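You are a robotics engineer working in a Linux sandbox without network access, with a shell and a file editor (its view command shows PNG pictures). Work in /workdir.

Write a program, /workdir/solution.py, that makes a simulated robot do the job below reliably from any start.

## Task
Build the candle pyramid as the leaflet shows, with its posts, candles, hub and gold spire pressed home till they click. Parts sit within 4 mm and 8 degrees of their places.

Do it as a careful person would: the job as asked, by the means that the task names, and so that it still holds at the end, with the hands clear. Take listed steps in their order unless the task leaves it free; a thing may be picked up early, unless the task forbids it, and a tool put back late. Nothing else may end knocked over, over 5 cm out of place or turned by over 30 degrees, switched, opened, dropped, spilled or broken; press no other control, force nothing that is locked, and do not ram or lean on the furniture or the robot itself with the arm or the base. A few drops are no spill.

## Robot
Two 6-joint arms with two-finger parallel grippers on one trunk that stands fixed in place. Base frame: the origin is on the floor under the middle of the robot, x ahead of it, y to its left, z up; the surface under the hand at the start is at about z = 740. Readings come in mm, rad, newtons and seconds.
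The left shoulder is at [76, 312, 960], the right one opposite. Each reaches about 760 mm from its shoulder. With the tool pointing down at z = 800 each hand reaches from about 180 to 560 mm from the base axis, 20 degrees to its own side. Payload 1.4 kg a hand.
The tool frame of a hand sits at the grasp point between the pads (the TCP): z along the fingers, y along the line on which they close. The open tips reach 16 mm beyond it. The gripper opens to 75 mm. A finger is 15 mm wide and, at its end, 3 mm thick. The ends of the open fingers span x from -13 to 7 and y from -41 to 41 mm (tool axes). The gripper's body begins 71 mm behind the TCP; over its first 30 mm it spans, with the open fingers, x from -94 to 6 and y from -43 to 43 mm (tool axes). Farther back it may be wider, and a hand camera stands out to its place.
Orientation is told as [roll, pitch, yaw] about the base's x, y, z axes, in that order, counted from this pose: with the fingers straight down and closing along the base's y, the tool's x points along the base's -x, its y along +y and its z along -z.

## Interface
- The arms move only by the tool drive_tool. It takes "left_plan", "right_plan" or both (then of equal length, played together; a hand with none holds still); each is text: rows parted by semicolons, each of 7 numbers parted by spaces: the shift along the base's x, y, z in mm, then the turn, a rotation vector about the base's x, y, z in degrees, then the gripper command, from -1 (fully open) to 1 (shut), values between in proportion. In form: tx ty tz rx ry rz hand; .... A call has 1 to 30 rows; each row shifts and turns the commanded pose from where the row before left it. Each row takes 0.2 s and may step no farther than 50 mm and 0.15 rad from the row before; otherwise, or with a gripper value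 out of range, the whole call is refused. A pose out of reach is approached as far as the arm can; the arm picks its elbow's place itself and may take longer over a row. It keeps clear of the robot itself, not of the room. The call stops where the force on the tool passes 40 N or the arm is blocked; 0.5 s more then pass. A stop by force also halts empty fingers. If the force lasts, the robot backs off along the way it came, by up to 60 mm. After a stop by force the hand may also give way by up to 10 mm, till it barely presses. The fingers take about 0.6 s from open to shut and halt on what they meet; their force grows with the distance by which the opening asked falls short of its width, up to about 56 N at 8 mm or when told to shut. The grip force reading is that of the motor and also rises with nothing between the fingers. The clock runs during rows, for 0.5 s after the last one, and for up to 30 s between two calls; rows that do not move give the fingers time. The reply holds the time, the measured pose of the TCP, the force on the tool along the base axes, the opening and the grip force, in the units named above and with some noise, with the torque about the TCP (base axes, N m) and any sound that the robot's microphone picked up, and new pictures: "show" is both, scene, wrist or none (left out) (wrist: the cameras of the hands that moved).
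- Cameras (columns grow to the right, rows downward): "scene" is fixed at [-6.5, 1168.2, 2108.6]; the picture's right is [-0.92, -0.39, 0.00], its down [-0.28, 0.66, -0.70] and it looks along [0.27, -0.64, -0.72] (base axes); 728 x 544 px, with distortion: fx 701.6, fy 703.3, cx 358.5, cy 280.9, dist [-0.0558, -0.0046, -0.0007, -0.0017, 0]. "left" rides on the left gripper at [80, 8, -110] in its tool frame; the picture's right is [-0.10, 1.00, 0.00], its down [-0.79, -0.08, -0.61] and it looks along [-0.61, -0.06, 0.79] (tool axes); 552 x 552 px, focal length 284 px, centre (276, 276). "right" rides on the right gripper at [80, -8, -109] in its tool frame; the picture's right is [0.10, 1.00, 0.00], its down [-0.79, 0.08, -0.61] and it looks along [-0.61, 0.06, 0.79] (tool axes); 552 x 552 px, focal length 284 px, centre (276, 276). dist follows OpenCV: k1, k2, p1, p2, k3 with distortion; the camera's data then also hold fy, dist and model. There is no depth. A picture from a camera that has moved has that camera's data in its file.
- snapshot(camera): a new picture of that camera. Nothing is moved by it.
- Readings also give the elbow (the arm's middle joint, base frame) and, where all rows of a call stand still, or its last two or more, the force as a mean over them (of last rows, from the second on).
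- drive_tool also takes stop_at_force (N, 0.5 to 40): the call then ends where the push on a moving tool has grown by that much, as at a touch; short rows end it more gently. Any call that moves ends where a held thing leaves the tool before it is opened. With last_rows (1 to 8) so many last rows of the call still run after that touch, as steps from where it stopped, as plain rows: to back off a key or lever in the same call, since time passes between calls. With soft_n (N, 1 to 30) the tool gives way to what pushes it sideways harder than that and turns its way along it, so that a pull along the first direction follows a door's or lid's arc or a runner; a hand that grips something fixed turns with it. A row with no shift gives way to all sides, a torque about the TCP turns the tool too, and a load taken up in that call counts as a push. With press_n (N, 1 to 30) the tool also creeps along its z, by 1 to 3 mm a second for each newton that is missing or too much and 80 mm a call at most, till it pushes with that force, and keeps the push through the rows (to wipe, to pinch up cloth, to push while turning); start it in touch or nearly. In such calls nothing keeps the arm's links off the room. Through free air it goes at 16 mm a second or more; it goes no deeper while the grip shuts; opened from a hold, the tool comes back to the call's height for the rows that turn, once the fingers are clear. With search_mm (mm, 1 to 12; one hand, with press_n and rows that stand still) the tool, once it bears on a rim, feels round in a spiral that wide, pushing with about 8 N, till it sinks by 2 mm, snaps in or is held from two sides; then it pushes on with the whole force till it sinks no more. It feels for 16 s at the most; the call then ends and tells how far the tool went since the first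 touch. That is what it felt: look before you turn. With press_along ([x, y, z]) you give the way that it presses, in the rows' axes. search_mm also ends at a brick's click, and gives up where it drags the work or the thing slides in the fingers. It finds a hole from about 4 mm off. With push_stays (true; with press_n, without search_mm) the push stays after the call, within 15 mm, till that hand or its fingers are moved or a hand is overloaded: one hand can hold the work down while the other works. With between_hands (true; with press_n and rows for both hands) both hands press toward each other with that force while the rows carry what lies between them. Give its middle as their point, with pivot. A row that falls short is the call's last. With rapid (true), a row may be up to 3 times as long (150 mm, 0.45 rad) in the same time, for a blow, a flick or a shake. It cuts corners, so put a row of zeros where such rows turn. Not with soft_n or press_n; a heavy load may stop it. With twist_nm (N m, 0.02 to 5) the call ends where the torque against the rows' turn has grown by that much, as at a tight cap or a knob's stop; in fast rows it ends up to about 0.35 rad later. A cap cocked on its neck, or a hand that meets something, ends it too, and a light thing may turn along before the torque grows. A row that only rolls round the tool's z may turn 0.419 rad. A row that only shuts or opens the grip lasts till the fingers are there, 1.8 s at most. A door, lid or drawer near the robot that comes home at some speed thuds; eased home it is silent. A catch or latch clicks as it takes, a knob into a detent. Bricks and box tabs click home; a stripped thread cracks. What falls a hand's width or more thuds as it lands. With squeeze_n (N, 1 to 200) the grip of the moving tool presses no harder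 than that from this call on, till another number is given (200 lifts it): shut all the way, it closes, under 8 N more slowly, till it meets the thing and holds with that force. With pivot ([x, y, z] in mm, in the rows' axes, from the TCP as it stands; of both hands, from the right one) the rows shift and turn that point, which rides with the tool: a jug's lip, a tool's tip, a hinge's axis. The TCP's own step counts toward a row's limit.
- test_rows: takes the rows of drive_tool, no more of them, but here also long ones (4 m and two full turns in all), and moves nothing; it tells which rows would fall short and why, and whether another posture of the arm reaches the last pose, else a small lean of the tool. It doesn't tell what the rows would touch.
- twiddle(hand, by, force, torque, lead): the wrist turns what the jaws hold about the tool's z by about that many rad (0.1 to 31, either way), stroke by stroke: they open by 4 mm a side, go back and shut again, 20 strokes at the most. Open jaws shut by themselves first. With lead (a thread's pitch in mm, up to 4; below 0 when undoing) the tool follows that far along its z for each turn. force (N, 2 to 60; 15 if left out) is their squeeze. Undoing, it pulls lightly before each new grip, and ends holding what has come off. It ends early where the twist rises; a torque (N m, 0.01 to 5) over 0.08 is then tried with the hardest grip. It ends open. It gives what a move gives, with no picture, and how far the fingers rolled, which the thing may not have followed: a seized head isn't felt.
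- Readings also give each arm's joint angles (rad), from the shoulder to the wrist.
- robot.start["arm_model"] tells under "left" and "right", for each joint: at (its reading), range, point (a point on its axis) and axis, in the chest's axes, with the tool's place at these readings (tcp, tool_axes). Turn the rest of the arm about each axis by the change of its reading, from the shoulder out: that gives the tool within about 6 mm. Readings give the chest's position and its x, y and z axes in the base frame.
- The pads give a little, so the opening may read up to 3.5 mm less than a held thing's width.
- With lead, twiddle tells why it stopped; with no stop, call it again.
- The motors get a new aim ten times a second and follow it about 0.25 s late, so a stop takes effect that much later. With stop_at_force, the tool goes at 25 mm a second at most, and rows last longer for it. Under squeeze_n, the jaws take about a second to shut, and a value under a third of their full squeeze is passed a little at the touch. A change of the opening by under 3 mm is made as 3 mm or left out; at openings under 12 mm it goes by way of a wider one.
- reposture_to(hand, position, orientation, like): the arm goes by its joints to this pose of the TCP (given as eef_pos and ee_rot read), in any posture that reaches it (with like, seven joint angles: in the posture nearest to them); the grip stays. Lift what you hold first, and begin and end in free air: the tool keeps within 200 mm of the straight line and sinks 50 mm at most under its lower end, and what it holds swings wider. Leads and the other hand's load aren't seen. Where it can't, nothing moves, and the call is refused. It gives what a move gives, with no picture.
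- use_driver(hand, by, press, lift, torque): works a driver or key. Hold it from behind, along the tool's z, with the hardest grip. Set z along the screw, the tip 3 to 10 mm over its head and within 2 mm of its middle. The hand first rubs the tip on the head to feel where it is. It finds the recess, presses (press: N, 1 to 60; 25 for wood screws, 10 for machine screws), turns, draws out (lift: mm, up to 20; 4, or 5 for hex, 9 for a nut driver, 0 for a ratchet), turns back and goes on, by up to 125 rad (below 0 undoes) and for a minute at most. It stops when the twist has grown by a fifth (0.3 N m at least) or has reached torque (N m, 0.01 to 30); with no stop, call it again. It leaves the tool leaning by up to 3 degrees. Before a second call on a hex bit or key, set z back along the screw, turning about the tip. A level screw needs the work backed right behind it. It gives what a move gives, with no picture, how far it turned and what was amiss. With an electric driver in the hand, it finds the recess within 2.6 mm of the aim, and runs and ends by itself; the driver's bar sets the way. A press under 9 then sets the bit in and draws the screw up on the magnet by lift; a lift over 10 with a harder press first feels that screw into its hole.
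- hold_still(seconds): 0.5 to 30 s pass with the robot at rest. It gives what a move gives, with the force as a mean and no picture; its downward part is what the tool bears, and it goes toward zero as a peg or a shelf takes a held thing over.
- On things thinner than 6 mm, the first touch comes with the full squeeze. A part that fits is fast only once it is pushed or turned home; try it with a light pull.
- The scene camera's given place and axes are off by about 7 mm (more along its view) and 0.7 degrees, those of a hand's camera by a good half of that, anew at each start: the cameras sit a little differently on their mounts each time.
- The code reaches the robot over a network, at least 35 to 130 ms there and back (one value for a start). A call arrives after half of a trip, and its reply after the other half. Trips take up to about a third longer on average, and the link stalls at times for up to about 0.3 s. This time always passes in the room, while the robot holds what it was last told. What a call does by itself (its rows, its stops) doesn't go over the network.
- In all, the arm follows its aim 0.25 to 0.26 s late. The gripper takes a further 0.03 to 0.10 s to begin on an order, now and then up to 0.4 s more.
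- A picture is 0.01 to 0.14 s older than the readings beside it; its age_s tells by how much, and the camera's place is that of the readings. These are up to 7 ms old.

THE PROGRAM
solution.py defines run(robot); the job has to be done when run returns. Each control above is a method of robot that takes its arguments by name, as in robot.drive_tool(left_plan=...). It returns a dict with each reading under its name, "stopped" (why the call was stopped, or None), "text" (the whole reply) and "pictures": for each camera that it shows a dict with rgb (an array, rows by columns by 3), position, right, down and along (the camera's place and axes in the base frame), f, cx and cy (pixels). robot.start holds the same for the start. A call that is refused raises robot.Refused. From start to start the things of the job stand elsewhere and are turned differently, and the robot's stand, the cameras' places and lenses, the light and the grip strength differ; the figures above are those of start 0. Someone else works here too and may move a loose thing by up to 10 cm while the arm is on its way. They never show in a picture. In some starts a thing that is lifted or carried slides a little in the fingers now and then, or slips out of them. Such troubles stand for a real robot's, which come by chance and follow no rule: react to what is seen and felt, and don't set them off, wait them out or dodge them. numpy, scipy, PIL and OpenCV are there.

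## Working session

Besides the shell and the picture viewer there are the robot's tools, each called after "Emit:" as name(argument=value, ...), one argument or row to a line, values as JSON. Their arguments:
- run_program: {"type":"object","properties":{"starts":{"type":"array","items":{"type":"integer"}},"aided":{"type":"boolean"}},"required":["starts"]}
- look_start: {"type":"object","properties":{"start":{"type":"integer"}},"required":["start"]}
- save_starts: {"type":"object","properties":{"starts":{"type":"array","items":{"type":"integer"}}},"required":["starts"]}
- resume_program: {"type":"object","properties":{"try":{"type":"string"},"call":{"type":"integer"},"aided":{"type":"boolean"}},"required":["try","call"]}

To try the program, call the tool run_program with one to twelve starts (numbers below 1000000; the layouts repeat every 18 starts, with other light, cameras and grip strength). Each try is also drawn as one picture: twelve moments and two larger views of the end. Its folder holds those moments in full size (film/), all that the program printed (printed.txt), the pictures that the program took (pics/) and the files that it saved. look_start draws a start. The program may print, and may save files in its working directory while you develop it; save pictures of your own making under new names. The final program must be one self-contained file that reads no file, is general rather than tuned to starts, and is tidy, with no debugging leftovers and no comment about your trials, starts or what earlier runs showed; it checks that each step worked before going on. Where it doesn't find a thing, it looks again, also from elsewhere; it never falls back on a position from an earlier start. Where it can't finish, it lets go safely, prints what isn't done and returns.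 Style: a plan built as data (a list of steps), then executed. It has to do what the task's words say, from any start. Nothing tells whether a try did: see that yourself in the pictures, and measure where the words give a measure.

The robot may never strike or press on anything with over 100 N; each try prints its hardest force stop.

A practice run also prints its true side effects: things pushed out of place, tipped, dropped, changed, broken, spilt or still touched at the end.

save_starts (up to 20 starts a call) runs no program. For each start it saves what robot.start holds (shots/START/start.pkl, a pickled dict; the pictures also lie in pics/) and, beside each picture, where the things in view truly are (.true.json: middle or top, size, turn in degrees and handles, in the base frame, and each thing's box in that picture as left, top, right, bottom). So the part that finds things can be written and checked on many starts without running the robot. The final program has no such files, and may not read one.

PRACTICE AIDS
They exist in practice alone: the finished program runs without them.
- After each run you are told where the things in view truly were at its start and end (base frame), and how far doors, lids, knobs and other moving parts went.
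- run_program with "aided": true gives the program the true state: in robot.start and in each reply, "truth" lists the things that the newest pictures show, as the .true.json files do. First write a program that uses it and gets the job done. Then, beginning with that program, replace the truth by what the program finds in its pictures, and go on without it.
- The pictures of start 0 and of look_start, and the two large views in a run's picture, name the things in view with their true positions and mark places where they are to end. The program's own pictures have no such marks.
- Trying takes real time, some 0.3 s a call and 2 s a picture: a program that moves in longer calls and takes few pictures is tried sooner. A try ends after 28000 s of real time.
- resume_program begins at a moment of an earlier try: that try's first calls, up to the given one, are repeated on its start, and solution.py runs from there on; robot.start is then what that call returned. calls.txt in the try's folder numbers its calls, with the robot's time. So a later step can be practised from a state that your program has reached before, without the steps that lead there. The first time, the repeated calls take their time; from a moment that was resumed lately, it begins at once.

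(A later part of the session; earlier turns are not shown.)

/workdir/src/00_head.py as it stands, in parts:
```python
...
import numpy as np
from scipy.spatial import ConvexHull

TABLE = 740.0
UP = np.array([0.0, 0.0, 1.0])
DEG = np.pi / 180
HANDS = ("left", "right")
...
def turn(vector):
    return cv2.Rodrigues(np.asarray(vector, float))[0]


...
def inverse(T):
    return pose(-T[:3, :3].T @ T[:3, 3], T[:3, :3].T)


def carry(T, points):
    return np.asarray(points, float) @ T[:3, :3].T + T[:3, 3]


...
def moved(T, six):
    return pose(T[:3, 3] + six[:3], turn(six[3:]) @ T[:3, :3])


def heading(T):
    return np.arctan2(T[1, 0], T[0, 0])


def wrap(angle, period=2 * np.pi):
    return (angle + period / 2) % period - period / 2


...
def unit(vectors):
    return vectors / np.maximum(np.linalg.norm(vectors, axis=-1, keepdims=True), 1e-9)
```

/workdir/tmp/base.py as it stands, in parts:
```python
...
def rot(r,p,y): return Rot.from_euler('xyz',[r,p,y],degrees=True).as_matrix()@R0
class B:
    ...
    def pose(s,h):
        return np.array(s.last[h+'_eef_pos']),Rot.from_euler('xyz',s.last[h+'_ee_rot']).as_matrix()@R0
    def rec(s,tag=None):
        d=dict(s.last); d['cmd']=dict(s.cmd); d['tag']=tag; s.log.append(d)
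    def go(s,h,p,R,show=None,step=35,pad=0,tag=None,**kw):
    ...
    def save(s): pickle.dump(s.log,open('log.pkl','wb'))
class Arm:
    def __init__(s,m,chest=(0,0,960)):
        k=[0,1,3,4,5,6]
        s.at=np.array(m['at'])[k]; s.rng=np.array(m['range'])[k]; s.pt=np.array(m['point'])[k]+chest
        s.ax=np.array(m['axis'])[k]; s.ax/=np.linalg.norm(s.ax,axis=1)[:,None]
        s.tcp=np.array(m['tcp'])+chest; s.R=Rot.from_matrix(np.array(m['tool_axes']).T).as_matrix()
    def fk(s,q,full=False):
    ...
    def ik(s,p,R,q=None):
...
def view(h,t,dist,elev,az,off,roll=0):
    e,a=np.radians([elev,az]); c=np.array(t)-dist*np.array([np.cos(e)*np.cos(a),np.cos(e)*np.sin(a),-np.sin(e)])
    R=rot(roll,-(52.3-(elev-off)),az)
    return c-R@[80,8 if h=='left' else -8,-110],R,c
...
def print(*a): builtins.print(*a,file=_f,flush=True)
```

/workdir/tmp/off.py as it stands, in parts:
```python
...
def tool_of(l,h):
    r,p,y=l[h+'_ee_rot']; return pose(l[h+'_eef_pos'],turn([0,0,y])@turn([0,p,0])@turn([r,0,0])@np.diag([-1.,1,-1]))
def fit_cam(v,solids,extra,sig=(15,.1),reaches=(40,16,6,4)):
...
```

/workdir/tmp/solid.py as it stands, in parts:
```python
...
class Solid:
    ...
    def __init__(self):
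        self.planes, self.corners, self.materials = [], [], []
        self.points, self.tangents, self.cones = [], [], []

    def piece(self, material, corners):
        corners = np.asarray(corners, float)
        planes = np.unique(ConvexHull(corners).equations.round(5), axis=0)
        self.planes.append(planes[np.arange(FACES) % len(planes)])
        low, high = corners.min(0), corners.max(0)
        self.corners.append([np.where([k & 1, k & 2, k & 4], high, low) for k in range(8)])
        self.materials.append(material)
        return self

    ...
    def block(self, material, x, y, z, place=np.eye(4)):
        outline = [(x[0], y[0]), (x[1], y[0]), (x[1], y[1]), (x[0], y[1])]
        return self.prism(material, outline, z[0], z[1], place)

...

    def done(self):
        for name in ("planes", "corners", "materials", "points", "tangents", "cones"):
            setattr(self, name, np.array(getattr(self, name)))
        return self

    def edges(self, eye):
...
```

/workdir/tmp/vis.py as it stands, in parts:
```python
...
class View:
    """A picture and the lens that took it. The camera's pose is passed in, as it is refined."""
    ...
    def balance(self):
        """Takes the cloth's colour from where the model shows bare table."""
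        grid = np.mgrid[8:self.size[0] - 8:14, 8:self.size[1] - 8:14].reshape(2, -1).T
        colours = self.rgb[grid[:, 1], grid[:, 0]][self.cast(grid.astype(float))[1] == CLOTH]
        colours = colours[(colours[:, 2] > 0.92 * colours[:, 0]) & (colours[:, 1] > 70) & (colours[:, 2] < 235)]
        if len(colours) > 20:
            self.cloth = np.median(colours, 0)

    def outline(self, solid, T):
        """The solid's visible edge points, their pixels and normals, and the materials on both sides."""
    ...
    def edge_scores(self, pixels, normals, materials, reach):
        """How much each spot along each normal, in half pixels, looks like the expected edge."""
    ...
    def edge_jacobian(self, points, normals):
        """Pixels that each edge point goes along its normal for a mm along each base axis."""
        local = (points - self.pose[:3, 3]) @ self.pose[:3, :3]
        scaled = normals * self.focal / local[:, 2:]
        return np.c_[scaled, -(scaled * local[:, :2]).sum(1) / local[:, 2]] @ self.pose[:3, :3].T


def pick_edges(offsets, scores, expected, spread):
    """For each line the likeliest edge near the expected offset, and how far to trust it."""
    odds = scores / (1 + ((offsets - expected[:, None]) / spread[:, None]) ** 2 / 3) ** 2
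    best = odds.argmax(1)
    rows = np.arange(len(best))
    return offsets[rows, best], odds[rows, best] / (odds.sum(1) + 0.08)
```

View /workdir/tmp/a.png

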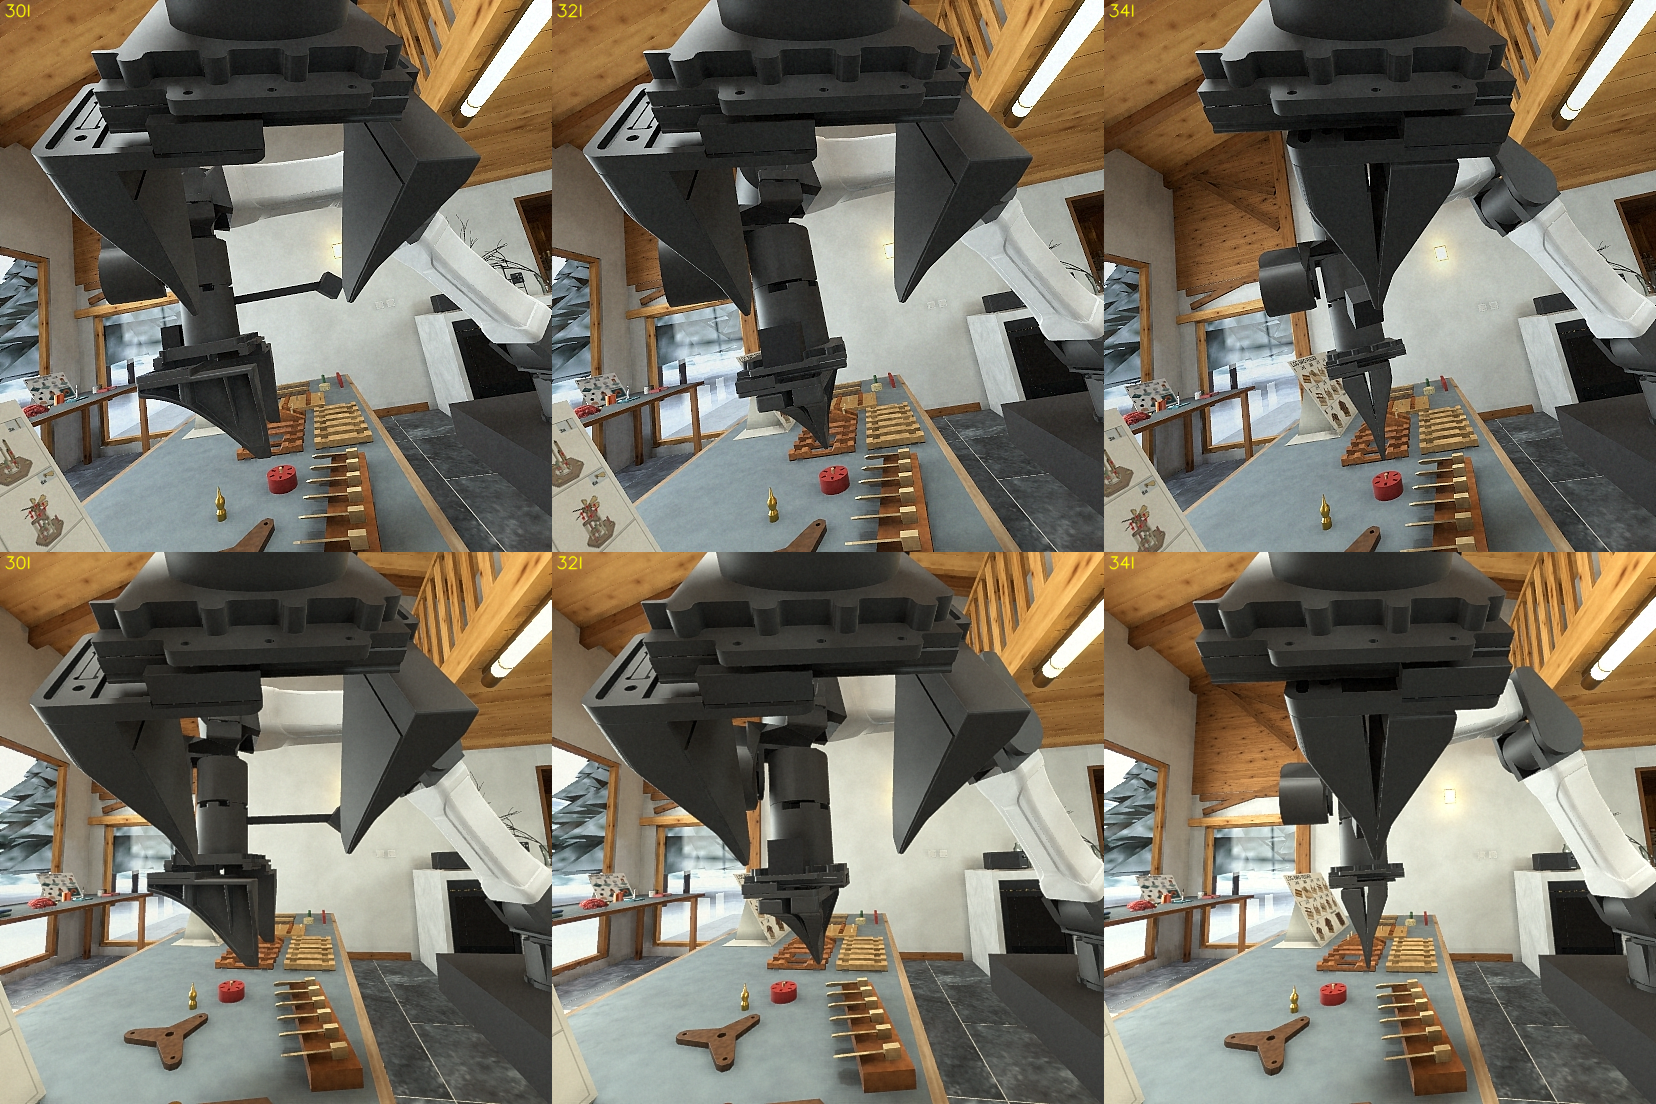

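```bash
cd /workdir; cat tmp/base.py > solution.py; cat >> solution.py <<'E'

def run(robot):
    b=B(robot); h='left'; A=Arm(robot.start['arm_model'][h]); b.g[h]=1
    np.set_printoptions(suppress=True,linewidth=200)
    def rep(tag,p,R):
        pm,Rm=b.pose(h); q=A.ik(pm,Rm)[0]; qc=A.ik(np.array(p,float),R)[0]; l=b.last
        print(tag,round(l['time'],1),(pm-p).round(1),np.degrees(Rot.from_matrix(Rm@R.T).as_rotvec()).round(1),((q-qc)*1e3).round(),l.get(h+'_mean force',l[h+'_ft_force']),l[h+'_moment'],l['stopped'],[t for t in l['text'].split('\n') if not t.startswith(('left','right','chest','time','stops'))])
        b.rec(tag)
    b.go(h,[300,420,1040],rot(0,-35,0))
    h='right'; A=Arm(robot.start['arm_model'][h]); b.g[h]=1
    still=';'.join(['0 0 0 0 0 0 1']*8)
    for pitch in (-10,-40):
        R=rot(0,pitch,0); p=np.array([470.,-230,790])
        b.go(h,p+[0,0,100],R); b.go(h,p,R,pad=3)
        for n in (5,10,20,30):
            b.last=robot.drive_tool(right_plan=still,press_n=n,press_along=[0,0,-1]); rep(('press',pitch,n),p,R)
        b.last=robot.hold_still(seconds=1); rep('hold',p,R)
        b.last=robot.drive_tool(right_plan='0 0 20 0 0 0 1;0 0 20 0 0 0 1;0 0 20 0 0 0 1;0 0 0 0 0 0 1;0 0 0 0 0 0 1'); rep('up60',p,R)
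        b.last=robot.drive_tool(right_plan=still,press_n=15,press_along=[0,0,-1],search_mm=4); rep(('search',pitch),p,R)
        b.last=robot.drive_tool(right_plan='0 0 20 0 0 0 1;0 0 20 0 0 0 1;0 0 0 0 0 0 1;0 0 0 0 0 0 1'); rep('up40',p,R)
        b.last=robot.drive_tool(right_plan=';'.join(['0 0 -5 0 0 0 1']*16),stop_at_force=4); rep('touch',p,R)
        p,R=b.pose(h); b.cmd[h]=(p,R)
        for k in range(7):
            p=p-[0,0,6]; b.go(h,p,R,pad=3); rep('deeper',p,R)
            if b.last['stopped']: b.cmd[h]=b.pose(h); break
        b.go(h,p+[0,0,120],R)
    b.save()
E
python - <<'E'
import pickle,json,glob
for s in range(18):
    T={}
    for f in glob.glob(f'/workdir/shots/{s}/pics/*.true.json'):
        j=json.load(open(f))
        for t in (j if isinstance(j,list) else j.get('things',j)):
            T[t['name'],tuple(t['centre'])]=t
    import numpy as np
    d=pickle.load(open(f'/workdir/shots/{s}/start.pkl','rb'))
    print(s,[(k[0][:7],round(np.hypot(k[1][0]-470,k[1][1]+230))) for k in T if np.hypot(k[1][0]-470,k[1][1]+230)<150],{t['foot_top_z'][0] for t in T.values()},d['chest position'])
E
```

```text
0 [('crown p', 84), ('fan van', 93), ('fan van', 121)] {744.0, 746.0, 740.0, 748.0} [0.1, -0.2, 960.0]
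1 [('fan van', 90), ('fan van', 102), ('fan van', 131)] {744.0, 746.0, 740.0, 748.0} [0.1, -0.0, 960.0]
2 [('crown p', 97), ('fan van', 78), ('fan van', 111)] {744.0, 746.0, 740.0, 748.0} [-0.1, 0.1, 960.1]
3 [('fan van', 95), ('fan van', 120)] {744.0, 746.0, 740.0, 748.0} [-0.0, -0.0, 960.1]
4 [('crown p', 104), ('fan van', 58), ('fan van', 62), ('fan van', 93), ('fan van', 133)] {744.0, 746.0, 740.0, 748.0} [0.1, 0.0, 960.1]
5 [('crown p', 63)] {744.0, 746.0, 740.0, 748.0} [0.1, -0.1, 960.2]
6 [('crown p', 97), ('fan van', 91), ('fan van', 86), ('fan van', 103), ('fan van', 134)] {744.0, 746.0, 740.0, 748.0} [-0.1, -0.0, 960.1]
7 [('crown p', 76), ('fan van', 82), ('fan van', 105), ('fan van', 140)] {744.0, 746.0, 740.0, 748.0} [0.1, -0.0, 960.1]
8 [('pyramid', 128), ('fan van', 94), ('fan van', 118)] {744.0, 746.0, 740.0, 748.0} [0.2, 0.1, 960.0]
9 [('crown p', 75), ('fan van', 126), ('fan van', 125), ('fan van', 139)] {744.0, 746.0, 740.0, 748.0} [0.2, -0.1, 960.0]
10 [('fan van', 58), ('fan van', 79), ('fan van', 116)] {744.0, 746.0, 740.0, 748.0} [-0.0, -0.2, 959.9]
11 [('crown p', 80), ('fan van', 111), ('fan van', 136)] {744.0, 746.0, 740.0, 748.0} [0.1, -0.1, 960.1]
12 [('crown p', 112), ('fan van', 87), ('fan van', 127)] {744.0, 746.0, 740.0, 748.0} [0.1, -0.1, 960.1]
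13 [('crown p', 73), ('fan van', 91), ('fan van', 102), ('fan van', 129)] {744.0, 746.0, 740.0, 748.0} [0.1, 0.1, 960.1]
14 [('crown p', 109), ('fan van', 68), ('fan van', 105), ('fan van', 148)] {744.0, 746.0, 740.0, 748.0} [0.0, -0.0, 960.1]
15 [('pyramid', 146), ('crown p', 123), ('fan van', 123), ('fan van', 145)] {744.0, 746.0, 740.0, 748.0} [0.1, -0.0, 960.0]
16 [('crown p', 95), ('fan van', 62), ('fan van', 92), ('fan van', 131)] {744.0, 746.0, 740.0, 748.0} [-0.2, -0.0, 960.0]
17 [('crown p', 73), ('fan van', 143), ('fan van', 147)] {744.0, 746.0, 740.0, 748.0} [0.0, 0.1, 959.9]
```

```bash
cd /workdir; sed -i 's/470.,-230,790/470.,-215,790/' solution.py; cat shots/3/pics/*scene.true.json | python -c "
import json,sys
j=json.load(sys.stdin)
for t in (j if isinstance(j,list) else j['things']): print(t['name'],t['centre'])"
```

```text
pyramid base [458.0, -18.0, 772.0]
turntable [550.0, 150.0, 821.0]
little fir [363.0, 290.0, 767.0]
little fir [278.0, 149.0, 767.0]
little toadstool [395.0, 187.0, 760.0]
crown plate [616.0, -296.0, 745.0]
fan vane [383.0, -267.0, 766.0]
fan vane [383.0, -313.0, 766.0]
fan vane [383.0, -359.0, 766.0]
fan vane [383.0, -405.0, 766.0]
fan vane [383.0, -451.0, 766.0]
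fan vane [383.0, -497.0, 766.0]
turned post [517.0, 361.0, 821.0]
red candle [457.0, 354.0, 781.0]
turned post [523.0, 306.0, 821.0]
red candle [464.0, 299.0, 781.0]
```

Emit:
run_program(
  starts=[3],
  aided=true,
)

```text
start 3: the program ran to its end; ended at 98 s after 38 calls; force stops 1, the hardest at 41 N; side effects: none; picture: runs/008_start3/film.png
truly, at the start (base frame, mm): pyramid base middle [458.0, -18.0, 772.0], turned -89.0 degrees; turntable middle [550.0, 150.0, 821.0], turned -90.0 degrees; little fir middle [363.0, 290.0, 767.0], turned -83.0 degrees; little fir middle [278.0, 149.0, 767.0], turned -90.0 degrees; little toadstool middle [395.0, 187.0, 760.0], turned -107.0 degrees; crown plate middle [616.0, -296.0, 745.0], turned -120.0 degrees; fan vane middle [383.0, -267.0, 766.0], turned 0.0 degrees; fan vane middle [383.0, -313.0, 766.0], turned 0.0 degrees; fan vane middle [383.0, -359.0, 766.0], turned 0.0 degrees; fan vane middle [383.0, -405.0, 766.0], turned 0.0 degrees; fan vane middle [383.0, -451.0, 766.0], turned 0.0 degrees; fan vane middle [383.0, -497.0, 766.0], turned 0.0 degrees; turned post middle [517.0, 361.0, 821.0], turned -83.0 degrees; red candle middle [457.0, 354.0, 781.0], turned -83.0 degrees; turned post middle [523.0, 306.0, 821.0], turned -83.0 degrees; red candle middle [464.0, 299.0, 781.0], turned -83.0 degrees
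truly, at the end (base frame, mm): pyramid base middle [458.0, -18.0, 772.0], turned -89.0 degrees; turntable middle [550.0, 150.0, 821.0], turned -90.0 degrees; little fir middle [363.0, 290.0, 767.0], turned -83.0 degrees; little fir middle [278.0, 149.0, 767.0], turned -90.0 degrees; little toadstool middle [395.0, 187.0, 760.0], turned -107.0 degrees; crown plate middle [616.0, -296.0, 745.0], turned -120.0 degrees; fan vane middle [383.0, -267.0, 766.0], turned 0.0 degrees; fan vane middle [383.0, -313.0, 766.0], turned 0.0 degrees; fan vane middle [383.0, -359.0, 766.0], turned 0.0 degrees; fan vane middle [383.0, -405.0, 766.0], turned 0.0 degrees; fan vane middle [383.0, -451.0, 766.0], turned 0.0 degrees; fan vane middle [383.0, -497.0, 766.0], turned 0.0 degrees; turned post middle [517.0, 361.0, 821.0], turned -83.0 degrees; red candle middle [457.0, 354.0, 781.0], turned -83.0 degrees; turned post middle [523.0, 306.0, 821.0], turned -83.0 degrees; red candle middle [464.0, 299.0, 781.0], turned -83.0 degrees
```

```bash
cd /workdir; grep -v '^right\|^left' runs/008*/out.txt | cut -c1-420
```

```text
('press', -10, 5) 8.2 [  3.1   3.5 -16.7] [ 0.6 -0.7 -0.2] [  4.  33.  15. -63.  -6.   8.] [-0.17, 0.28, 1.11] [0.0, 0.04, -0.01] None []
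('press', -10, 10) 10.4 [  3.4   3.8 -34.1] [ 0.6 -0.8 -0.2] [   4.   70.   28. -113.   -6.    9.] [-0.8, 0.08, 4.08] [-0.02, 0.07, -0.04] None []
('press', -10, 20) 12.6 [  3.5   3.8 -35.6] [ 0.6 -0.7 -0.2] [   4.   75.   25. -113.   -6.    8.] [-4.55, -0.62, 15.98] [-0.03, 0.1, -0.01] None []
('press', -10, 30) 14.8 [  3.6   3.9 -37.1] [ 0.4 -0.1 -0.2] [  4.  87.   9. -99.  -5.   9.] [-7.51, -1.3, 26.04] [-0.07, 0.18, -0.04] None []
hold 16.4 [  3.6   3.9 -37. ] [ 0.4 -0.1 -0.2] [  4.  87.   9. -99.  -5.   9.] [-7.37, -1.22, 27.07] [-0.04, 0.14, -0.05] None []
up60 18.0 [  0.9   3.8 -33.3] [ 0.4  0.5 -0.1] [  5.  78.   9. -80.  -7.   8.] [1.54, 1.32, 2.18] [0.0, 0.06, -0.01] None []
('search', -10) 35.2 [  0.8   5.7 -34.5] [-0.4  0.7 -0.2] [ 14.  87.  -3. -70.   7.  17.] [-1.87, -0.24, 8.92] [0.0, 0.12, 0.06] None ['the right tool went since the first touch: [0.1, 0.3, 0.0]']
up40 36.6 [ -2.5   4.8 -25.5] [-0.5  1.3 -0.2] [ 13.  65.  -3. -38.   7.  16.] [1.21, -0.06, -1.19] [0.02, 0.0, 0.02] None []
touch 38.8 [  7.2   6.4 -33. ] [-0.  -1.  -0.3] [  12.   80.    3. -100.    7.   17.] [0.6, -0.2, 1.6] [-0.03, 0.03, -0.01] stopped in row 8 (right hand): the force on the tool changed by as much as was asked; the commanded pose now lies on the row's line, as far along as the tool got ["stopped in row 8 (right hand): the force on the tool changed by as much as was asked; the commanded pose now lies on the row's line,
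deeper 40.2 [0.  0.1 5.6] [-0.   0.   0.1] [  0. -12.  -3.  15.  -0.  -2.] [-0.38, -0.1, 2.52] [-0.01, 0.02, 0.02] None []
deeper 41.6 [-0.1 -0.1 11.3] [0. 0. 0.] [ -0. -25.  -5.  31.  -0.  -0.] [-1.48, -0.44, 5.21] [-0.01, 0.04, -0.04] None []
deeper 43.0 [-0.1  0.1 17. ] [-0.   0.   0.1] [  0. -38.  -8.  46.  -0.  -2.] [-1.23, -0.65, 8.62] [-0.04, 0.08, -0.04] None []
deeper 44.4 [-0.1  0.  22.5] [0. 0. 0.] [  0. -51.  -9.  60.   0.   0.] [-2.42, -0.88, 10.82] [-0.02, 0.08, -0.03] None []
deeper 45.8 [-0.1  0.1 28.1] [0. 0. 0.] [  0. -64. -11.  75.   0.   0.] [-3.41, -1.1, 13.15] [-0.02, 0.12, 0.01] None []
deeper 47.2 [-0.1  0.1 33.6] [0. 0. 0.] [  0. -77. -11.  89.   0.   0.] [-4.68, -0.84, 15.68] [-0.02, 0.07, -0.01] None []
deeper 48.6 [-0.1  0.2 39.2] [-0.   0.   0.1] [  1. -91. -11. 102.  -0.  -1.] [-5.61, -1.64, 18.89] [-0.03, 0.1, -0.02] None []
('press', -40, 5) 55.5 [  3.2   2.3 -19.6] [ 0.6 -0.4 -0.1] [  1.  71.   3. -82.  -5.   8.] [-0.08, 0.06, 1.45] [0.01, 0.05, 0.02] None []
('press', -40, 10) 57.7 [  3.1   2.2 -33.5] [ 0.6 -0.4 -0.1] [   0.  118.    7. -133.   -5.    7.] [-3.77, -0.68, 7.17] [0.03, 0.13, 0.01] None []
('press', -40, 20) 59.9 [  3.3   1.9 -34.2] [ 0.3 -0.5 -0.3] [   3.  121.    7. -137.    2.    7.] [-12.04, -1.75, 20.56] [-0.01, 0.19, -0.01] None []
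('press', -40, 30) 62.1 [  3.4   1.  -35. ] [-0.2 -0.9 -0.3] [   5.  124.   12. -151.   12.    4.] [-18.63, -2.29, 29.86] [-0.02, 0.21, -0.01] None []
hold 63.7 [  3.4   1.  -34.9] [-0.2 -0.9 -0.4] [   5.  124.   12. -150.   13.    4.] [-19.13, -2.61, 31.68] [-0.03, 0.22, -0.03] None []
up60 65.3 [ -4.4  -0.9 -13.9] [-0.7  0.9 -0.3] [  5.  37.   9. -27.  12.   3.] [-0.31, 0.16, -1.61] [-0.03, -0.02, 0.0] None []
('search', -40) 84.3 [  0.1   2.3 -33.2] [-1.1 -0.4 -0.7] [  18.  114.   11. -125.   35.   10.] [-5.69, -0.8, 8.86] [0.01, 0.05, 0.03] None ['the right tool went since the first touch: [0.6, 0.5, 0.0]']
up40 85.8 [ -4.    2.4 -10. ] [-0.4  0.5 -0.1] [ 12.  26.  10. -24.  13.   7.] [0.31, -0.18, -1.11] [-0.02, -0.01, -0.02] None []
touch 88.1 [  1.1   3.9 -31.9] [-0.3 -0.5 -0.1] [  13.  110.   12. -128.   15.    8.] [-0.2, 0.5, 1.6] [-0.02, 0.01, -0.02] stopped in row 9 (right hand): the force on the tool changed by as much as was asked; the commanded pose now lies on the row's line, as far along as the tool got ["stopped in row 9 (right hand): the force on the tool changed by as much as was asked; the commanded pose now lies on the row's line,
deeper 89.5 [ 0.6 -0.2  5.6] [ 0.1 -0.2 -0. ] [ -2. -19.   0.  15.  -2.  -0.] [-0.13, 0.45, 1.26] [-0.03, 0.02, -0.01] None []
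deeper 90.9 [ 0.9 -0.3 11. ] [ 0.1 -0.2 -0. ] [ -2. -37.  -1.  35.  -2.  -1.] [-4.83, -0.79, 9.14] [0.02, 0.1, 0.0] None []
deeper 92.3 [ 0.8 -0.3 16.3] [ 0.1 -0.3 -0. ] [ -2. -57.   2.  49.  -2.  -1.] [-8.95, -1.3, 15.93] [-0.02, 0.12, 0.01] None []
deeper 93.7 [ 0.7 -0.1 21.8] [ 0.2 -0.5  0. ] [ -1. -77.   8.  60.  -2.  -1.] [-13.14, -1.93, 21.69] [-0.03, 0.16, -0.01] None []
deeper 95.1 [ 0.6 -0.2 27.1] [ 0.1 -0.5 -0. ] [ -0. -97.   9.  78.   1.  -0.] [-16.17, -2.43, 26.97] [-0.01, 0.2, -0.01] None []
deeper 96.3 [-0.8  0.  35.4] [-0.  -0.2  0. ] [   1. -130.   11.  116.    2.   -0.] [-21.64, -2.93, 33.53] [0.01, 0.06, -0.02] stopped in row 3 (right hand): the force on the tool passed its limit at 41 N (the readings are from after the stop); the commanded pose is now the measured one ['stopped in row 3 (right hand): the force on the tool passed its limit at 41 N (the readings are from after the stop); the commande
```

```bash
cd /workdir; cat > tmp/t8.py <<'E'
exec(open('tmp/off.py').read())
import sys; sys.path.insert(0,'tmp'); from kin import Arm
np.set_printoptions(linewidth=220,suppress=True)
for run,tagf in (('008_start3',lambda l:l.get('tag')=='deeper' and not l['stopped']),('005_start1',lambda l:l.get('tag') in('cal','small')),('005_start15',lambda l:l.get('tag') in('cal','small')),('005_start11',lambda l:l.get('tag') in('cal','small'))):
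  L=pickle.load(open(f'runs/{run}/log.pkl','rb'))
  for h in (HANDS if '005' in run else ['right']):
    a=Arm(L[0]['arm_model'][h]); X=[];Y=[]
    for l in L:
        if not tagf(l) or (l['pictures'] and h not in l['pictures']): continue
        T=tool_of(l,h); q=a.ik(T[:3,3],T[:3,:3])[0]; qc=a.ik(*l['cmd'][h],q)[0]; J=a.fk(q,True)[2]; J[:3]/=1000
        if q[2]<.9: continue
        tau=J.T@np.r_[l.get(h+'_mean force',l[h+'_ft_force']),l[h+'_moment']]; X.append(q-qc);Y.append(tau)
        if '008' in run: print(((q-qc)*1e3).round(),tau.round(2))
    X=np.array(X);Y=np.array(Y)
    print(run,h,'K',[tuple(np.polyfit(X[:,j],Y[:,j],1).round(2).tolist()) for j in range(6)])
    if '005' in run: print('    lag 10/90%',(np.percentile(X,[10,90],axis=0)*1e3).round().tolist())
E
python tmp/t8.py
```

```text
[  0. -12.  -3.  15.  -0.  -2.] [ 0.01 -0.92 -0.37  0.11 -0.   -0.03]
[ -0. -25.  -5.  31.  -0.  -0.] [-0.09 -1.77 -0.48  0.4   0.02  0.02]
[  0. -38.  -8.  46.  -0.  -2.] [-0.2  -3.15 -1.24  0.39  0.07  0.  ]
[  0. -51.  -9.  60.   0.   0.] [-0.18 -3.8  -1.24  0.68  0.04 -0.01]
[  0. -64. -11.  75.   0.   0.] [-0.14 -4.5  -1.31  0.96  0.02 -0.06]
[  0. -77. -11.  89.   0.   0.] [ 0.07 -5.33 -1.44  1.19 -0.06 -0.03]
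[  1. -91. -11. 102.  -0.  -1.] [-0.19 -6.39 -1.67  1.48  0.04 -0.06]
[ -2. -19.   0.  15.  -2.  -0.] [ 0.19 -0.48 -0.29 -0.12 -0.03  0.01]
[ -2. -37.  -1.  35.  -2.  -1.] [ 0.1  -2.59 -0.19  0.03  0.09 -0.02]
[ -2. -57.   2.  49.  -2.  -1.] [ 0.27 -4.44 -0.14  0.11  0.17 -0.08]
[ -1. -77.   8.  60.  -2.  -1.] [ 0.36 -5.84  0.22  0.32  0.25 -0.1 ]
[ -0. -97.   9.  78.   1.  -0.] [ 0.42 -7.28  0.23  0.37  0.31 -0.11]
008_start3 right K [(-150.68, -0.02), (75.64, 0.2), (89.86, -0.36), (15.15, -0.33), (-3.91, 0.07), (2.33, -0.04)]
005_start1 left K [(8.3, 0.01), (-11.49, 0.01), (45.38, -0.29), (-29.04, 0.02), (1.0, 0.0), (2.92, 0.01)]
    lag 10/90% [[-6.0, -26.0, -8.0, -15.0, -13.0, -13.0], [3.0, 17.0, 26.0, 14.0, 8.0, 7.0]]
005_start1 right K [(11.29, 0.02), (-6.35, 0.08), (43.73, -0.08), (-24.36, 0.02), (-0.5, -0.01), (2.5, 0.01)]
    lag 10/90% [[-4.0, -15.0, -7.0, -15.0, -11.0, -8.0], [5.0, 16.0, 16.0, 9.0, 11.0, 11.0]]
005_start15 left K [(12.96, 0.0), (-8.81, 0.04), (20.02, -0.35), (-11.56, -0.13), (-1.01, -0.0), (2.2, -0.0)]
    lag 10/90% [[-6.0, -25.0, -8.0, -22.0, -13.0, -12.0], [6.0, 13.0, 37.0, 20.0, 9.0, 6.0]]
005_start15 right K [(14.03, -0.0), (-11.87, -0.01), (37.75, -0.08), (-23.1, 0.05), (-0.56, 0.01), (3.11, 0.01)]
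    lag 10/90% [[-7.0, -22.0, -11.0, -18.0, -15.0, -13.0], [5.0, 14.0, 20.0, 16.0, 13.0, 9.0]]
005_start11 left K [(-6.94, 0.05), (-8.33, 0.11), (50.06, 0.46), (-26.08, -0.04), (2.19, -0.01), (0.86, 0.02)]
    lag 10/90% [[-2.0, -8.0, -21.0, -13.0, -8.0, -10.0], [8.0, 31.0, 2.0, 12.0, 12.0, 14.0]]
005_start11 right K [(0.68, -0.0), (-15.46, 0.13), (53.5, -0.15), (-15.78, 0.01), (0.27, 0.0), (2.25, 0.02)]
    lag 10/90% [[-9.0, -15.0, -9.0, -11.0, -13.0, -16.0], [1.0, 20.0, 14.0, 11.0, 6.0, 3.0]]
```

```bash
cd /workdir; cat > tmp/t8.py <<'E'
exec(open('tmp/off.py').read())
import sys; sys.path.insert(0,'tmp'); from kin import Arm
from scipy.optimize import least_squares
np.set_printoptions(linewidth=220,suppress=True)
D=[]
for k,(run,tagf) in enumerate((('008_start3',lambda l:l.get('tag')=='deeper' and not l['stopped']),('005_start1',lambda l:l.get('tag') in('cal','small')),('005_start15',lambda l:l.get('tag') in('cal','small')),('005_start11',lambda l:l.get('tag') in('cal','small')))):
  L=pickle.load(open(f'runs/{run}/log.pkl','rb'))
  for h in (HANDS if '005' in run else ['right']):
    a=Arm(L[0]['arm_model'][h])
    for l in L:
        if not tagf(l) or (l['pictures'] and h not in l['pictures']): continue
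        T=tool_of(l,h); q=a.ik(T[:3,3],T[:3,:3])[0]; qc=a.ik(*l['cmd'][h],q)[0]; J=a.fk(q,True)[2]; J[:3]/=1000
        if q[2]<1.1: continue
        D.append((k,h,J,q-qc,np.r_[l.get(h+'_mean force',l[h+'_ft_force']),l[h+'_moment']],T))
def pred(x,J,lag):
    lam=np.r_[[np.exp(x[6])]*3,[np.exp(x[7])]*3]
    return np.linalg.solve(J@J.T+np.diag(lam),J@(x[:6]*lag))
groups=sorted({d[:2] for d in D})
def res(x):
    return np.ravel([(pred(x,J,lag-x[8:].reshape(-1,2)[groups.index((k,h))]@np.eye(6)[1:3]*1e-3)-w)*[1,1,1,20,20,20] for k,h,J,lag,w,T in D])
x=least_squares(res,np.r_[80,80,80,10,10,10,-5,-1,np.zeros(2*len(groups))],loss='soft_l1').x
print(x[:6].round(1),np.exp(x[6:8]),x[8:].round(),res(x).reshape(-1,6).std(0),np.std([d[4] for d in D[12:]],0))
for k,h,J,lag,w,T in D[:12:2]:
    tip=T[:3,2]*.016; Jt=J[:3]+np.cross(J[3:].T,tip).T
    F=np.linalg.lstsq(Jt.T,x[:6]*lag,rcond=None)[0]
    print(w.round(2),pred(x,J,lag).round(2),F.round(1),(Jt.T@F-x[:6]*lag).round(2))
E
python tmp/t8.py
```

```text
[18.8 18.5 70.8 23.9 20.8 27.2] [ 0.        14.2836402] [159.  19.  -7.   8.  -0.   2.   2.  13.  -7.  -1.  14.  -8.  -1.   4.] [1.16073926 0.74822444 1.3956504  0.43383674 0.56963151 0.41932723] [1.53797545 1.15988893 0.39019614 0.0256615  0.02552572 0.02493858]
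[-0.38 -0.1   2.52 -0.01  0.02  0.02] [-0.49 -0.11  1.09 -0.    0.01  0.  ] [-0.5 -0.1  1.1] [-0.   -0.11  0.22 -0.24  0.    0.04]
[-1.23 -0.65  8.62 -0.04  0.08 -0.04] [-1.78 -0.39  3.41 -0.01  0.02  0.  ] [-1.8 -0.4  3.4] [-0.   -0.29  0.57 -0.62  0.    0.03]
[-3.41 -1.1  13.15 -0.02  0.12  0.01] [-3.23 -0.69  5.73 -0.01  0.04 -0.  ] [-3.3 -0.7  5.8] [-0.   -0.44  0.85 -0.94 -0.01 -0.04]
[-5.61 -1.64 18.89 -0.03  0.1  -0.02] [-4.92 -1.06  8.13 -0.01  0.05 -0.  ] [-5.  -1.1  8.2] [-0.   -0.54  1.06 -1.17 -0.01 -0.01]
[-4.83 -0.79  9.14  0.02  0.1   0.  ] [-2.38 -0.51  3.04 -0.    0.02  0.  ] [-2.4 -0.5  3. ] [ 0.05 -0.01  0.34 -0.66  0.11 -0.  ]
[-13.14  -1.93  21.69  -0.03   0.16  -0.01] [-6.27 -1.26  6.91  0.    0.03  0.  ] [-6.3 -1.2  6.9] [ 0.07 -0.    0.45 -0.89  0.16 -0.03]
```

```bash
cd /workdir
python - <<'E'
s=open('/workdir/src/00_head.py').read()
s=s.replace("from scipy.spatial import ConvexHull\n","from scipy.spatial import ConvexHull, cKDTree\n")
s=s.replace('''def heading(T):''','''def adjoint(T):
    """Takes a small shift and turn, told in the frame T, to the frame that T is told in."""
    R = T[:3, :3]
    return np.block([[R, np.cross(T[:3, 3], R.T).T], [np.zeros((3, 3)), R]])


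def tool_at(position, pitch, yaw=0.0, roll=0.0):
    """A tool pose; with no pitch the fingers point down, with a negative one forward."""
    return pose(position, turn(UP * yaw) @ turn((0, pitch, 0)) @ turn((roll, 0, 0)) @ np.diag([-1.0, 1.0, -1.0]))


def heading(T):''')
open('/workdir/src/00_head.py','w').write(s)
E
cp tmp/solid.py src/10_solid.py; cp tmp/vis.py src/30_view.py
python - <<'E'
s=open('/workdir/src/10_solid.py').read()
s=s.replace('''        self.points, self.tangents, self.cones = [], [], []
''','''        self.points, self.tangents, self.cones, self.skin = [], [], [], []
''')
s=s.replace('''        planes = np.unique(ConvexHull(corners).equations.round(5), axis=0)
''','''        hull = ConvexHull(corners)
        planes = np.unique(hull.equations.round(5), axis=0)
        self.skin += list(corners[hull.simplices])
''')
s=s.replace('''    def done(self):
        for name in ("planes", "corners", "materials", "points", "tangents", "cones"):
            setattr(self, name, np.array(getattr(self, name)))
        return self
''','''    def done(self, grain=3.0):
        """Packs the lists, and covers the surface with points about a grain apart."""
        for name in ("planes", "corners", "materials", "points", "tangents", "cones"):
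            setattr(self, name, np.array(getattr(self, name)))
        skin = []
        for a, b, c in self.skin:
            count = int(max(np.linalg.norm([b - a, c - b, a - c], axis=1)) / grain * 1.5) + 1
            high, low = np.tril_indices(count + 1)
            skin.append(a + np.outer(high / count, b - a) + np.outer(low / count, c - b))
        skin = np.vstack(skin)
        self.skin = skin[np.unique((skin // grain) @ (1, 1e3, 1e6), return_index=True)[1]]
        return self
''')
open('/workdir/src/10_solid.py','w').write(s)
E
cat > src/40_arm.py <<'E'


# ---------------------------------------------------------------- arms

JOINTS = [0, 1, 3, 4, 5, 6]
UPRIGHT = np.array([0, 0, 90, 0, 90, 0]) * DEG
STIFFNESS = np.array([80, 80, 80, 14, 10, 10]) * 1e3            # N mm per rad
TRAIL = np.array([[4, 17, 13, 8, 10, 7], [-3, -12, -10, -13, -8, -7]]) * 1e-3   # reading less command, going down and up
OPENING = 75.0
DRIFT = np.repeat([0.8, 0.2 * DEG], 3)
ARM_ERRORS = np.concatenate([DRIFT, [0.012] * 6, [0.06] * 3, [7] * 3, [0.01] * 3, [0.002] * 6])


class Arm:
    """An arm's kinematics and readings, and how far its tool truly lies from where it is read.

    That error is a sum of: a drift, joint offsets, turns of the tool about the wrist's axes,
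    a shift and a turn in the base frame, and the play in each joint.
    """

    def __init__(self, name, start):
        model, chest = start["arm_model"][name], np.array(start["chest position"])
        self.name = name
        self.zero, self.limits = np.array(model["at"])[JOINTS], np.array(model["range"])[JOINTS]
        self.pivots, self.axes = np.array(model["point"])[JOINTS] + chest, unit(np.array(model["axis"])[JOINTS])
        u, _, vt = np.linalg.svd(np.array(model["tool_axes"]).T)
        self.zero_tool = pose(model["tcp"] + chest, u @ vt)
        tool, _, (foot, shoulder, elbow, wrist, swivel, roll) = self.forward(UPRIGHT)
        self.foot, self.shoulder = foot[:2], complex(shoulder[0] - foot[0], shoulder[2])
        self.upper, self.fore = complex(*(elbow - shoulder)[::2]), complex(*(wrist - elbow)[::2])
        self.link = swivel[0] - wrist[0]
        self.hand = carry(inverse(tool), (swivel[0], roll[1], roll[2]))
        self.errors, self.states = np.zeros(len(ARM_ERRORS)), None
        self.play, self.trail = np.zeros(6), TRAIL.copy()
        self.opening, self.load = OPENING, None
        self.read = self.angles = None
        self.take(start)
        self.command = self.read

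    def forward(self, angles):
        """The tool's pose, its Jacobian and the joints' places."""
        T, pivots, axes = np.eye(4), [], []
        for pivot, axis, angle in zip(self.pivots, self.axes, angles - self.zero):
            pivots.append(carry(T, pivot))
            axes.append(T[:3, :3] @ axis)
            R = turn(axis * angle)
            T = T @ pose(pivot - R @ pivot, R)
        T = T @ self.zero_tool
        return T, np.vstack([np.cross(axes, T[:3, 3] - pivots).T, np.transpose(axes)]), pivots

    def solve(self, T):
        """Joint angles for one or many tool poses; the elbow is straight where they are too far."""
        x, z = T[..., :3, 0], T[..., :3, 2]
        centre = T[..., :3, 3] + T[..., :3, :3] @ self.hand
        out = centre[..., 0] - self.foot[0] + 1j * (centre[..., 1] - self.foot[1])
        along, side = ((v[..., 0] + 1j * v[..., 1]) / out * abs(out) for v in (z, x))
        link = along.real + 1j * z[..., 2]
        link = link / np.maximum(abs(link), 1e-9)
        reach = abs(out) + 1j * centre[..., 2] - self.link * link - self.shoulder
        a, b = abs(self.upper), abs(self.fore)
        bend = np.arccos(np.clip((abs(reach) ** 2 - a * a - b * b) / (2 * a * b), -1, 1))
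        upper = np.angle(reach) - np.angle(a + b * np.exp(-1j * bend))
        shoulder = np.angle(self.upper) - upper
        elbow = np.angle(self.fore) - (upper - bend) - shoulder
        swivel = np.arcsin(np.clip(along.imag, -1, 1))
        level = (side.real + 1j * x[..., 2]) / link
        roll = np.arctan2(side.imag * np.cos(swivel) - level.real * np.sin(swivel), -level.imag)
        wrist = wrap(-np.angle(link) - shoulder - elbow)
        return UPRIGHT + np.stack([np.angle(out), shoulder, elbow, wrist, swivel, roll], -1)

    def slack(self, angles):
        """How far the nearest joint is from its stop, or the elbow from being too straight to steer."""
        stops = np.minimum(angles - self.limits[:, 0], self.limits[:, 1] - angles).min(-1)
        return np.minimum(stops, (angles[..., 2] - 0.75) / 2)

    def take(self, reply):
        """Notes the readings, and returns how far the joints have moved."""
        roll, pitch, yaw = reply[self.name + "_ee_rot"]
        self.read = tool_at(reply[self.name + "_eef_pos"], pitch, yaw, roll)
        self.gap = reply[self.name + "_finger_gap"]
        self.force = np.array(reply.get(self.name + "_mean force", reply[self.name + "_ft_force"]))
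        angles = self.solve(self.read)
        change = angles - (angles if self.angles is None else self.angles)
        self.angles, self.play = angles, np.clip(self.play + change * (abs(change) > 0.002) / 0.005, -1, 1)
        self.effects = self.error_effects(angles)
        return np.linalg.norm(change)

    def error_effects(self, angles):
        jacobian = self.forward(angles)[1]
        turns = np.vstack([np.zeros((3, 3)), jacobian[3:, 3:]])
        return np.hstack([np.eye(6), jacobian, turns, np.eye(6), jacobian * self.play])

    def pose(self):
        return moved(self.read, self.effects @ self.errors)

    def twist(self, size):
        H = np.zeros((6, size))
        H[:, self.states] = adjoint(pose(self.pose()[:3, 3])) @ self.effects
        return H

    def angles_for(self, T):
        """The joint readings at which the tool truly has this pose."""
        angles = self.solve(moved(T, -self.effects @ self.errors))
        for _ in range(2):
            angles = self.solve(moved(T, -self.error_effects(angles) @ self.errors))
        return angles

    def pose_at(self, angles):
        return moved(self.forward(angles)[0], self.error_effects(angles) @ self.errors)
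E
cat > tmp/t9.py <<'E'
import pickle
for f in ('00_head','40_arm'): exec(open(f'/workdir/src/{f}.py').read())
np.set_printoptions(linewidth=220,suppress=True)
for s in (0,5,9):
  d=pickle.load(open(f'shots/{s}/start.pkl','rb'))
  for h in HANDS:
    a=Arm(h,d); rng=np.random.default_rng(0); E=[]
    for k in range(200):
        q=np.array([0,.5,1.6,.3,1.57,0])+rng.uniform(-1,1,6)*[1,.6,.8,1,1.2,1.9]
        T=a.forward(q)[0]; E.append(a.solve(T)-q)
    print((np.mean(E,0)*1e3).round(1),(np.std(E,0)*1e3).round(1),((a.angles-np.array(d[h+'_joint angles'])[JOINTS])*1e3).round(1),a.hand.round(1),a.link.round(1))
E
python tmp/t9.py
```

```text
[-122.4    0.    -0.     0.     0.1  205.2] [1170.4    0.     0.1    0.1    0.  2131.4] [1345.1   -1.2   -0.3   -0.8   -0.5 1337.1] [ -44.     0.  -166.3] 74.1
[  -0.    -0.1    0.4   -0.2 -113.7    0.1] [   0.     0.2    0.2    0.2 1341.8    0.1] [ -0.   -0.8   0.8   0.9 -34.4  -0. ] [ -44.     0.  -166.2] 74.1
[-122.5    0.     0.    -0.     0.   205.1] [1170.4    0.     0.1    0.1    0.  2131.4] [-456.8   -0.7   -0.5   -0.8   -0.9 -456.9] [ -44.    -0.  -166.3] 74.0
[   0.1    0.    -0.    -0.  -113.6    0. ] [   0.     0.     0.1    0.1 1341.7    0.1] [ -0.4  -1.3   1.2   0.5 -34.3  -0.4] [ -44.     0.  -166.3] 74.0
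[-122.6   -0.1    0.3   -0.3    0.1  205. ] [1170.4    0.2    0.2    0.1    0.  2131.4] [-219.9   -0.8    1.4    1.1   -0.2 -219.9] [ -44.    -0.1 -166.3] 74.0
[   0.     0.1   -0.3    0.2 -113.7    0.1] [   0.     0.1    0.2    0.1 1341.7    0.1] [ 0.7  1.1 -1.1  0.2 10.   0.7] [ -44.     0.  -166.3] 73.9
```

```bash
cd /workdir; python - <<'E'
s=open('/workdir/src/40_arm.py').read()
s=s.replace("tool, _, (foot, shoulder, elbow, wrist, swivel, roll) = self.forward(UPRIGHT)\n","tool, jacobian, (foot, shoulder, elbow, wrist, swivel, roll) = self.forward(UPRIGHT)\n        self.signs = np.sign(jacobian[3:].sum(0))\n")
s=s.replace("return UPRIGHT + np.stack(","return UPRIGHT + self.signs * np.stack(")
s=s.replace("[[4, 17, 13, 8, 10, 7], [-3, -12, -10, -13, -8, -7]]","[[4, 17, 13, 8, 9, 8], [-4, -12, -10, -13, -9, -8]]")
open('/workdir/src/40_arm.py','w').write(s)
E
python tmp/t9.py
cat > src/50_world.py <<'E'


# ---------------------------------------------------------------- what is known of the world

def spread(shift, tilt, height=None, spin=None):
    """Standard deviations of a pose: mm sideways and in height, degrees of tilt and of spin."""
    return np.array([shift, shift, shift if height is None else height,
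                     tilt * DEG, tilt * DEG, (tilt if spin is None else spin) * DEG])


JITTER = spread(0.15, 0.15)         # by how much one picture misjudges a part, however many edges it shows
EDGE_NOISE = 0.6                    # pixels


class Body:
    """A solid with a pose on its parent: an arm, another body, or the room."""

    def __init__(self, solid, parent=None, local=np.eye(4), name=""):
        self.solid, self.parent, self.local, self.name = solid, parent, local, name
        self.states = None

    def pose(self):
        return self.local if self.parent is None else self.parent.pose() @ self.local

    def twist(self, size):
        """The small motion of this body, about the base frame's origin, for each error in the filter."""
        H = np.zeros((6, size)) if self.parent is None else self.parent.twist(size)
        if self.states is not None:
            T = self.pose()
            H[:, self.states] += adjoint(pose(T[:3, 3], T[:3, :3] @ self.local[:3, :3].T))
        return H


class World:
    """The places of all parts and the errors of the arms and their cameras, with their joint covariance."""

    def __init__(self, start):
        self.covariance = np.zeros((0, 0))
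        self.arms = {name: Arm(name, start) for name in HANDS}
        self.bodies, self.parts = [], []
        for name, arm in self.arms.items():
            arm.states = self.grow(ARM_ERRORS)
            arm.camera = self.add(Body(None, arm, inverse(arm.read) @ View(start["pictures"][name]).pose))
            self.loosen(arm.camera, spread(3.5, 0.4))
            arm.fingers = [Body(finger, arm) for finger in FINGERS]
            arm.palm = Body(PALM, arm)
        self.take(start)

    def grow(self, deviations):
        size = len(self.covariance)
        self.covariance = np.pad(self.covariance, (0, len(deviations)))
        self.covariance[size:, size:] = np.diag(np.square(deviations))
        return slice(size, len(self.covariance))

    def add(self, body):
        body.states = self.grow(np.zeros(6))
        self.bodies.append(body)
        return body

    def loosen(self, body, deviations, about=None):
        """Makes a body's pose less certain; it may turn about a point of its parent."""
        A = adjoint(pose((0, 0, 0) if about is None else about - body.local[:3, 3]))
        self.covariance[body.states, body.states] += A @ np.diag(deviations ** 2) @ A.T

    def put(self, body, parent, T, deviations, about=None):
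        """Forgets what was known of a body's place: it is now at about the pose T, and rides on this parent."""
        body.parent, body.local = parent, T if parent is None else inverse(parent.pose()) @ T
        self.covariance[body.states] = self.covariance[:, body.states] = 0
        self.loosen(body, deviations, about)

    def take(self, reply):
        for arm in self.arms.values():
            way = arm.take(reply)
            if way > 0.003:
                drift, keep = slice(arm.states.start, arm.states.start + 6), np.exp(-0.02 - way / 0.6)
                arm.errors[:6] *= keep
                self.covariance[drift] *= keep
                self.covariance[:, drift] *= keep
                self.covariance[drift, drift] += np.diag(DRIFT ** 2) * (1 - keep ** 2) * (1 if arm.angles[2] > 0.9 else 25)
            for side, finger in zip((1, -1), arm.fingers):
                finger.local = at(0, side * arm.gap / 2, 0)

    def save(self):
        return self.covariance.copy(), [arm.errors.copy() for arm in self.arms.values()], [b.local for b in self.bodies]

    def restore(self, saved):
        self.covariance = saved[0].copy()
        for arm, errors in zip(self.arms.values(), saved[1]):
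            arm.errors = errors.copy()
        for body, local in zip(self.bodies, saved[2]):
            body.local = local

    def correct(self, change):
        for arm in self.arms.values():
            arm.errors = arm.errors + change[arm.states]
        for body in self.bodies:
            if change[body.states].any():
                body.local = moved(body.local, change[body.states])

    def arrange(self, view):
        grippers = [body for arm in self.arms.values() for body in arm.fingers + [arm.palm]]
        view.pose = view.arm.camera.pose()
        view.arrange([(body.solid, body.pose()) for body in self.parts + grippers])

    def fit(self, view, bodies):
        """Refines everything by the edges of these bodies in the picture. Returns how well each one matches."""
        size = len(self.covariance)
        total, quality, doubt = np.zeros(size), {}, None
        for narrowing in (1, 0.35, 0.1, 0):
            self.arrange(view)
            view.balance()
            camera = view.arm.camera.twist(size)
            seen, H, lines = [], [], []
            for body in bodies:
                T = body.pose()
                points, pixels, normals, materials = view.outline(body.solid, T)
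                if len(points) >= 10:
                    slope = view.edge_jacobian(points, normals)
                    seen.append(body)
                    H.append(adjoint(pose(-T[:3, 3])) @ (body.twist(size) - camera))
                    lines.append((np.c_[slope, np.cross(points - T[:3, 3], slope)], pixels, normals, materials))
            if not seen:
                return {}
            H = np.vstack(H)
            doubt = H @ self.covariance @ H.T + np.diag(np.tile(JITTER ** 2, len(seen)))
            blocks = [slice(6 * k, 6 * k + 6) for k in range(len(seen))]
            edges = []
            for block, (J, pixels, normals, materials) in zip(blocks, lines):
                blur = np.clip(narrowing * np.sqrt(np.einsum("ni,ij,nj", J, doubt[block, block], J) / len(J)), 0.8, 22)
                edges.append((J, blur, *view.edge_scores(pixels, normals, materials, round(2.5 * blur) + 3 + round(4 * narrowing))))
            shift = np.zeros(len(H))
            for cooling in np.geomspace(1.5, 0.25, 6):
                information, pull = np.zeros_like(doubt), np.zeros(len(H))
                for body, block, (J, blur, offsets, scores) in zip(seen, blocks, edges):
                    width = max(cooling * (blur + 2 * narrowing), EDGE_NOISE)
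                    found, trust = pick_edges(offsets, scores, J @ shift[block], np.full(len(J), width))
                    weighted = J.T * trust / width ** 2 / max(1, len(J) / 40) ** 0.5
                    information[block, block], pull[block] = weighted @ J, weighted @ found
                    quality[body] = trust.mean(), len(J)
                gain = np.linalg.inv(np.eye(len(H)) + information @ doubt)
                step = gain @ (pull + information @ H @ total)
                shift = doubt @ step - H @ total
            change = self.covariance @ H.T @ step - total
            self.correct(change)
            total += change
        spill = self.covariance @ H.T
        self.covariance -= spill @ gain @ information @ spill.T
        self.covariance = (self.covariance + self.covariance.T) / 2
        self.arrange(view)
        return {body: quality[body] for body in seen}
E
```

```text
[-0.1  0.  -0.   0.   0.1  0. ] [0.  0.  0.1 0.1 0.  0. ] [-1.1 -1.2 -0.3 -0.8 -0.5 -1.1] [ -44.     0.  -166.3] 74.1
[-0.  -0.1  0.4 -0.2  0.   0.1] [0.  0.2 0.2 0.2 0.1 0.1] [-0.  -0.8  0.8  0.9 -0.  -0. ] [ -44.     0.  -166.2] 74.1
[-0.1  0.   0.  -0.   0.   0.1] [0.  0.  0.1 0.1 0.  0.1] [-1.2 -0.7 -0.5 -0.8 -0.9 -1.1] [ -44.    -0.  -166.3] 74.0
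[ 0.1  0.  -0.  -0.  -0.1  0. ] [0.  0.  0.1 0.1 0.  0.1] [-0.4 -1.3  1.2  0.5 -0.1 -0.4] [ -44.     0.  -166.3] 74.0
[ 0.1 -0.1  0.3 -0.3  0.1  0.2] [0.  0.2 0.2 0.1 0.  0.1] [-0.1 -0.8  1.4  1.1 -0.2 -0.1] [ -44.    -0.1 -166.3] 74.0
[ 0.   0.1 -0.3  0.2 -0.   0.1] [0.  0.1 0.2 0.1 0.  0.1] [ 0.7  1.1 -1.1  0.2 -0.4  0.7] [ -44.     0.  -166.3] 73.9
```

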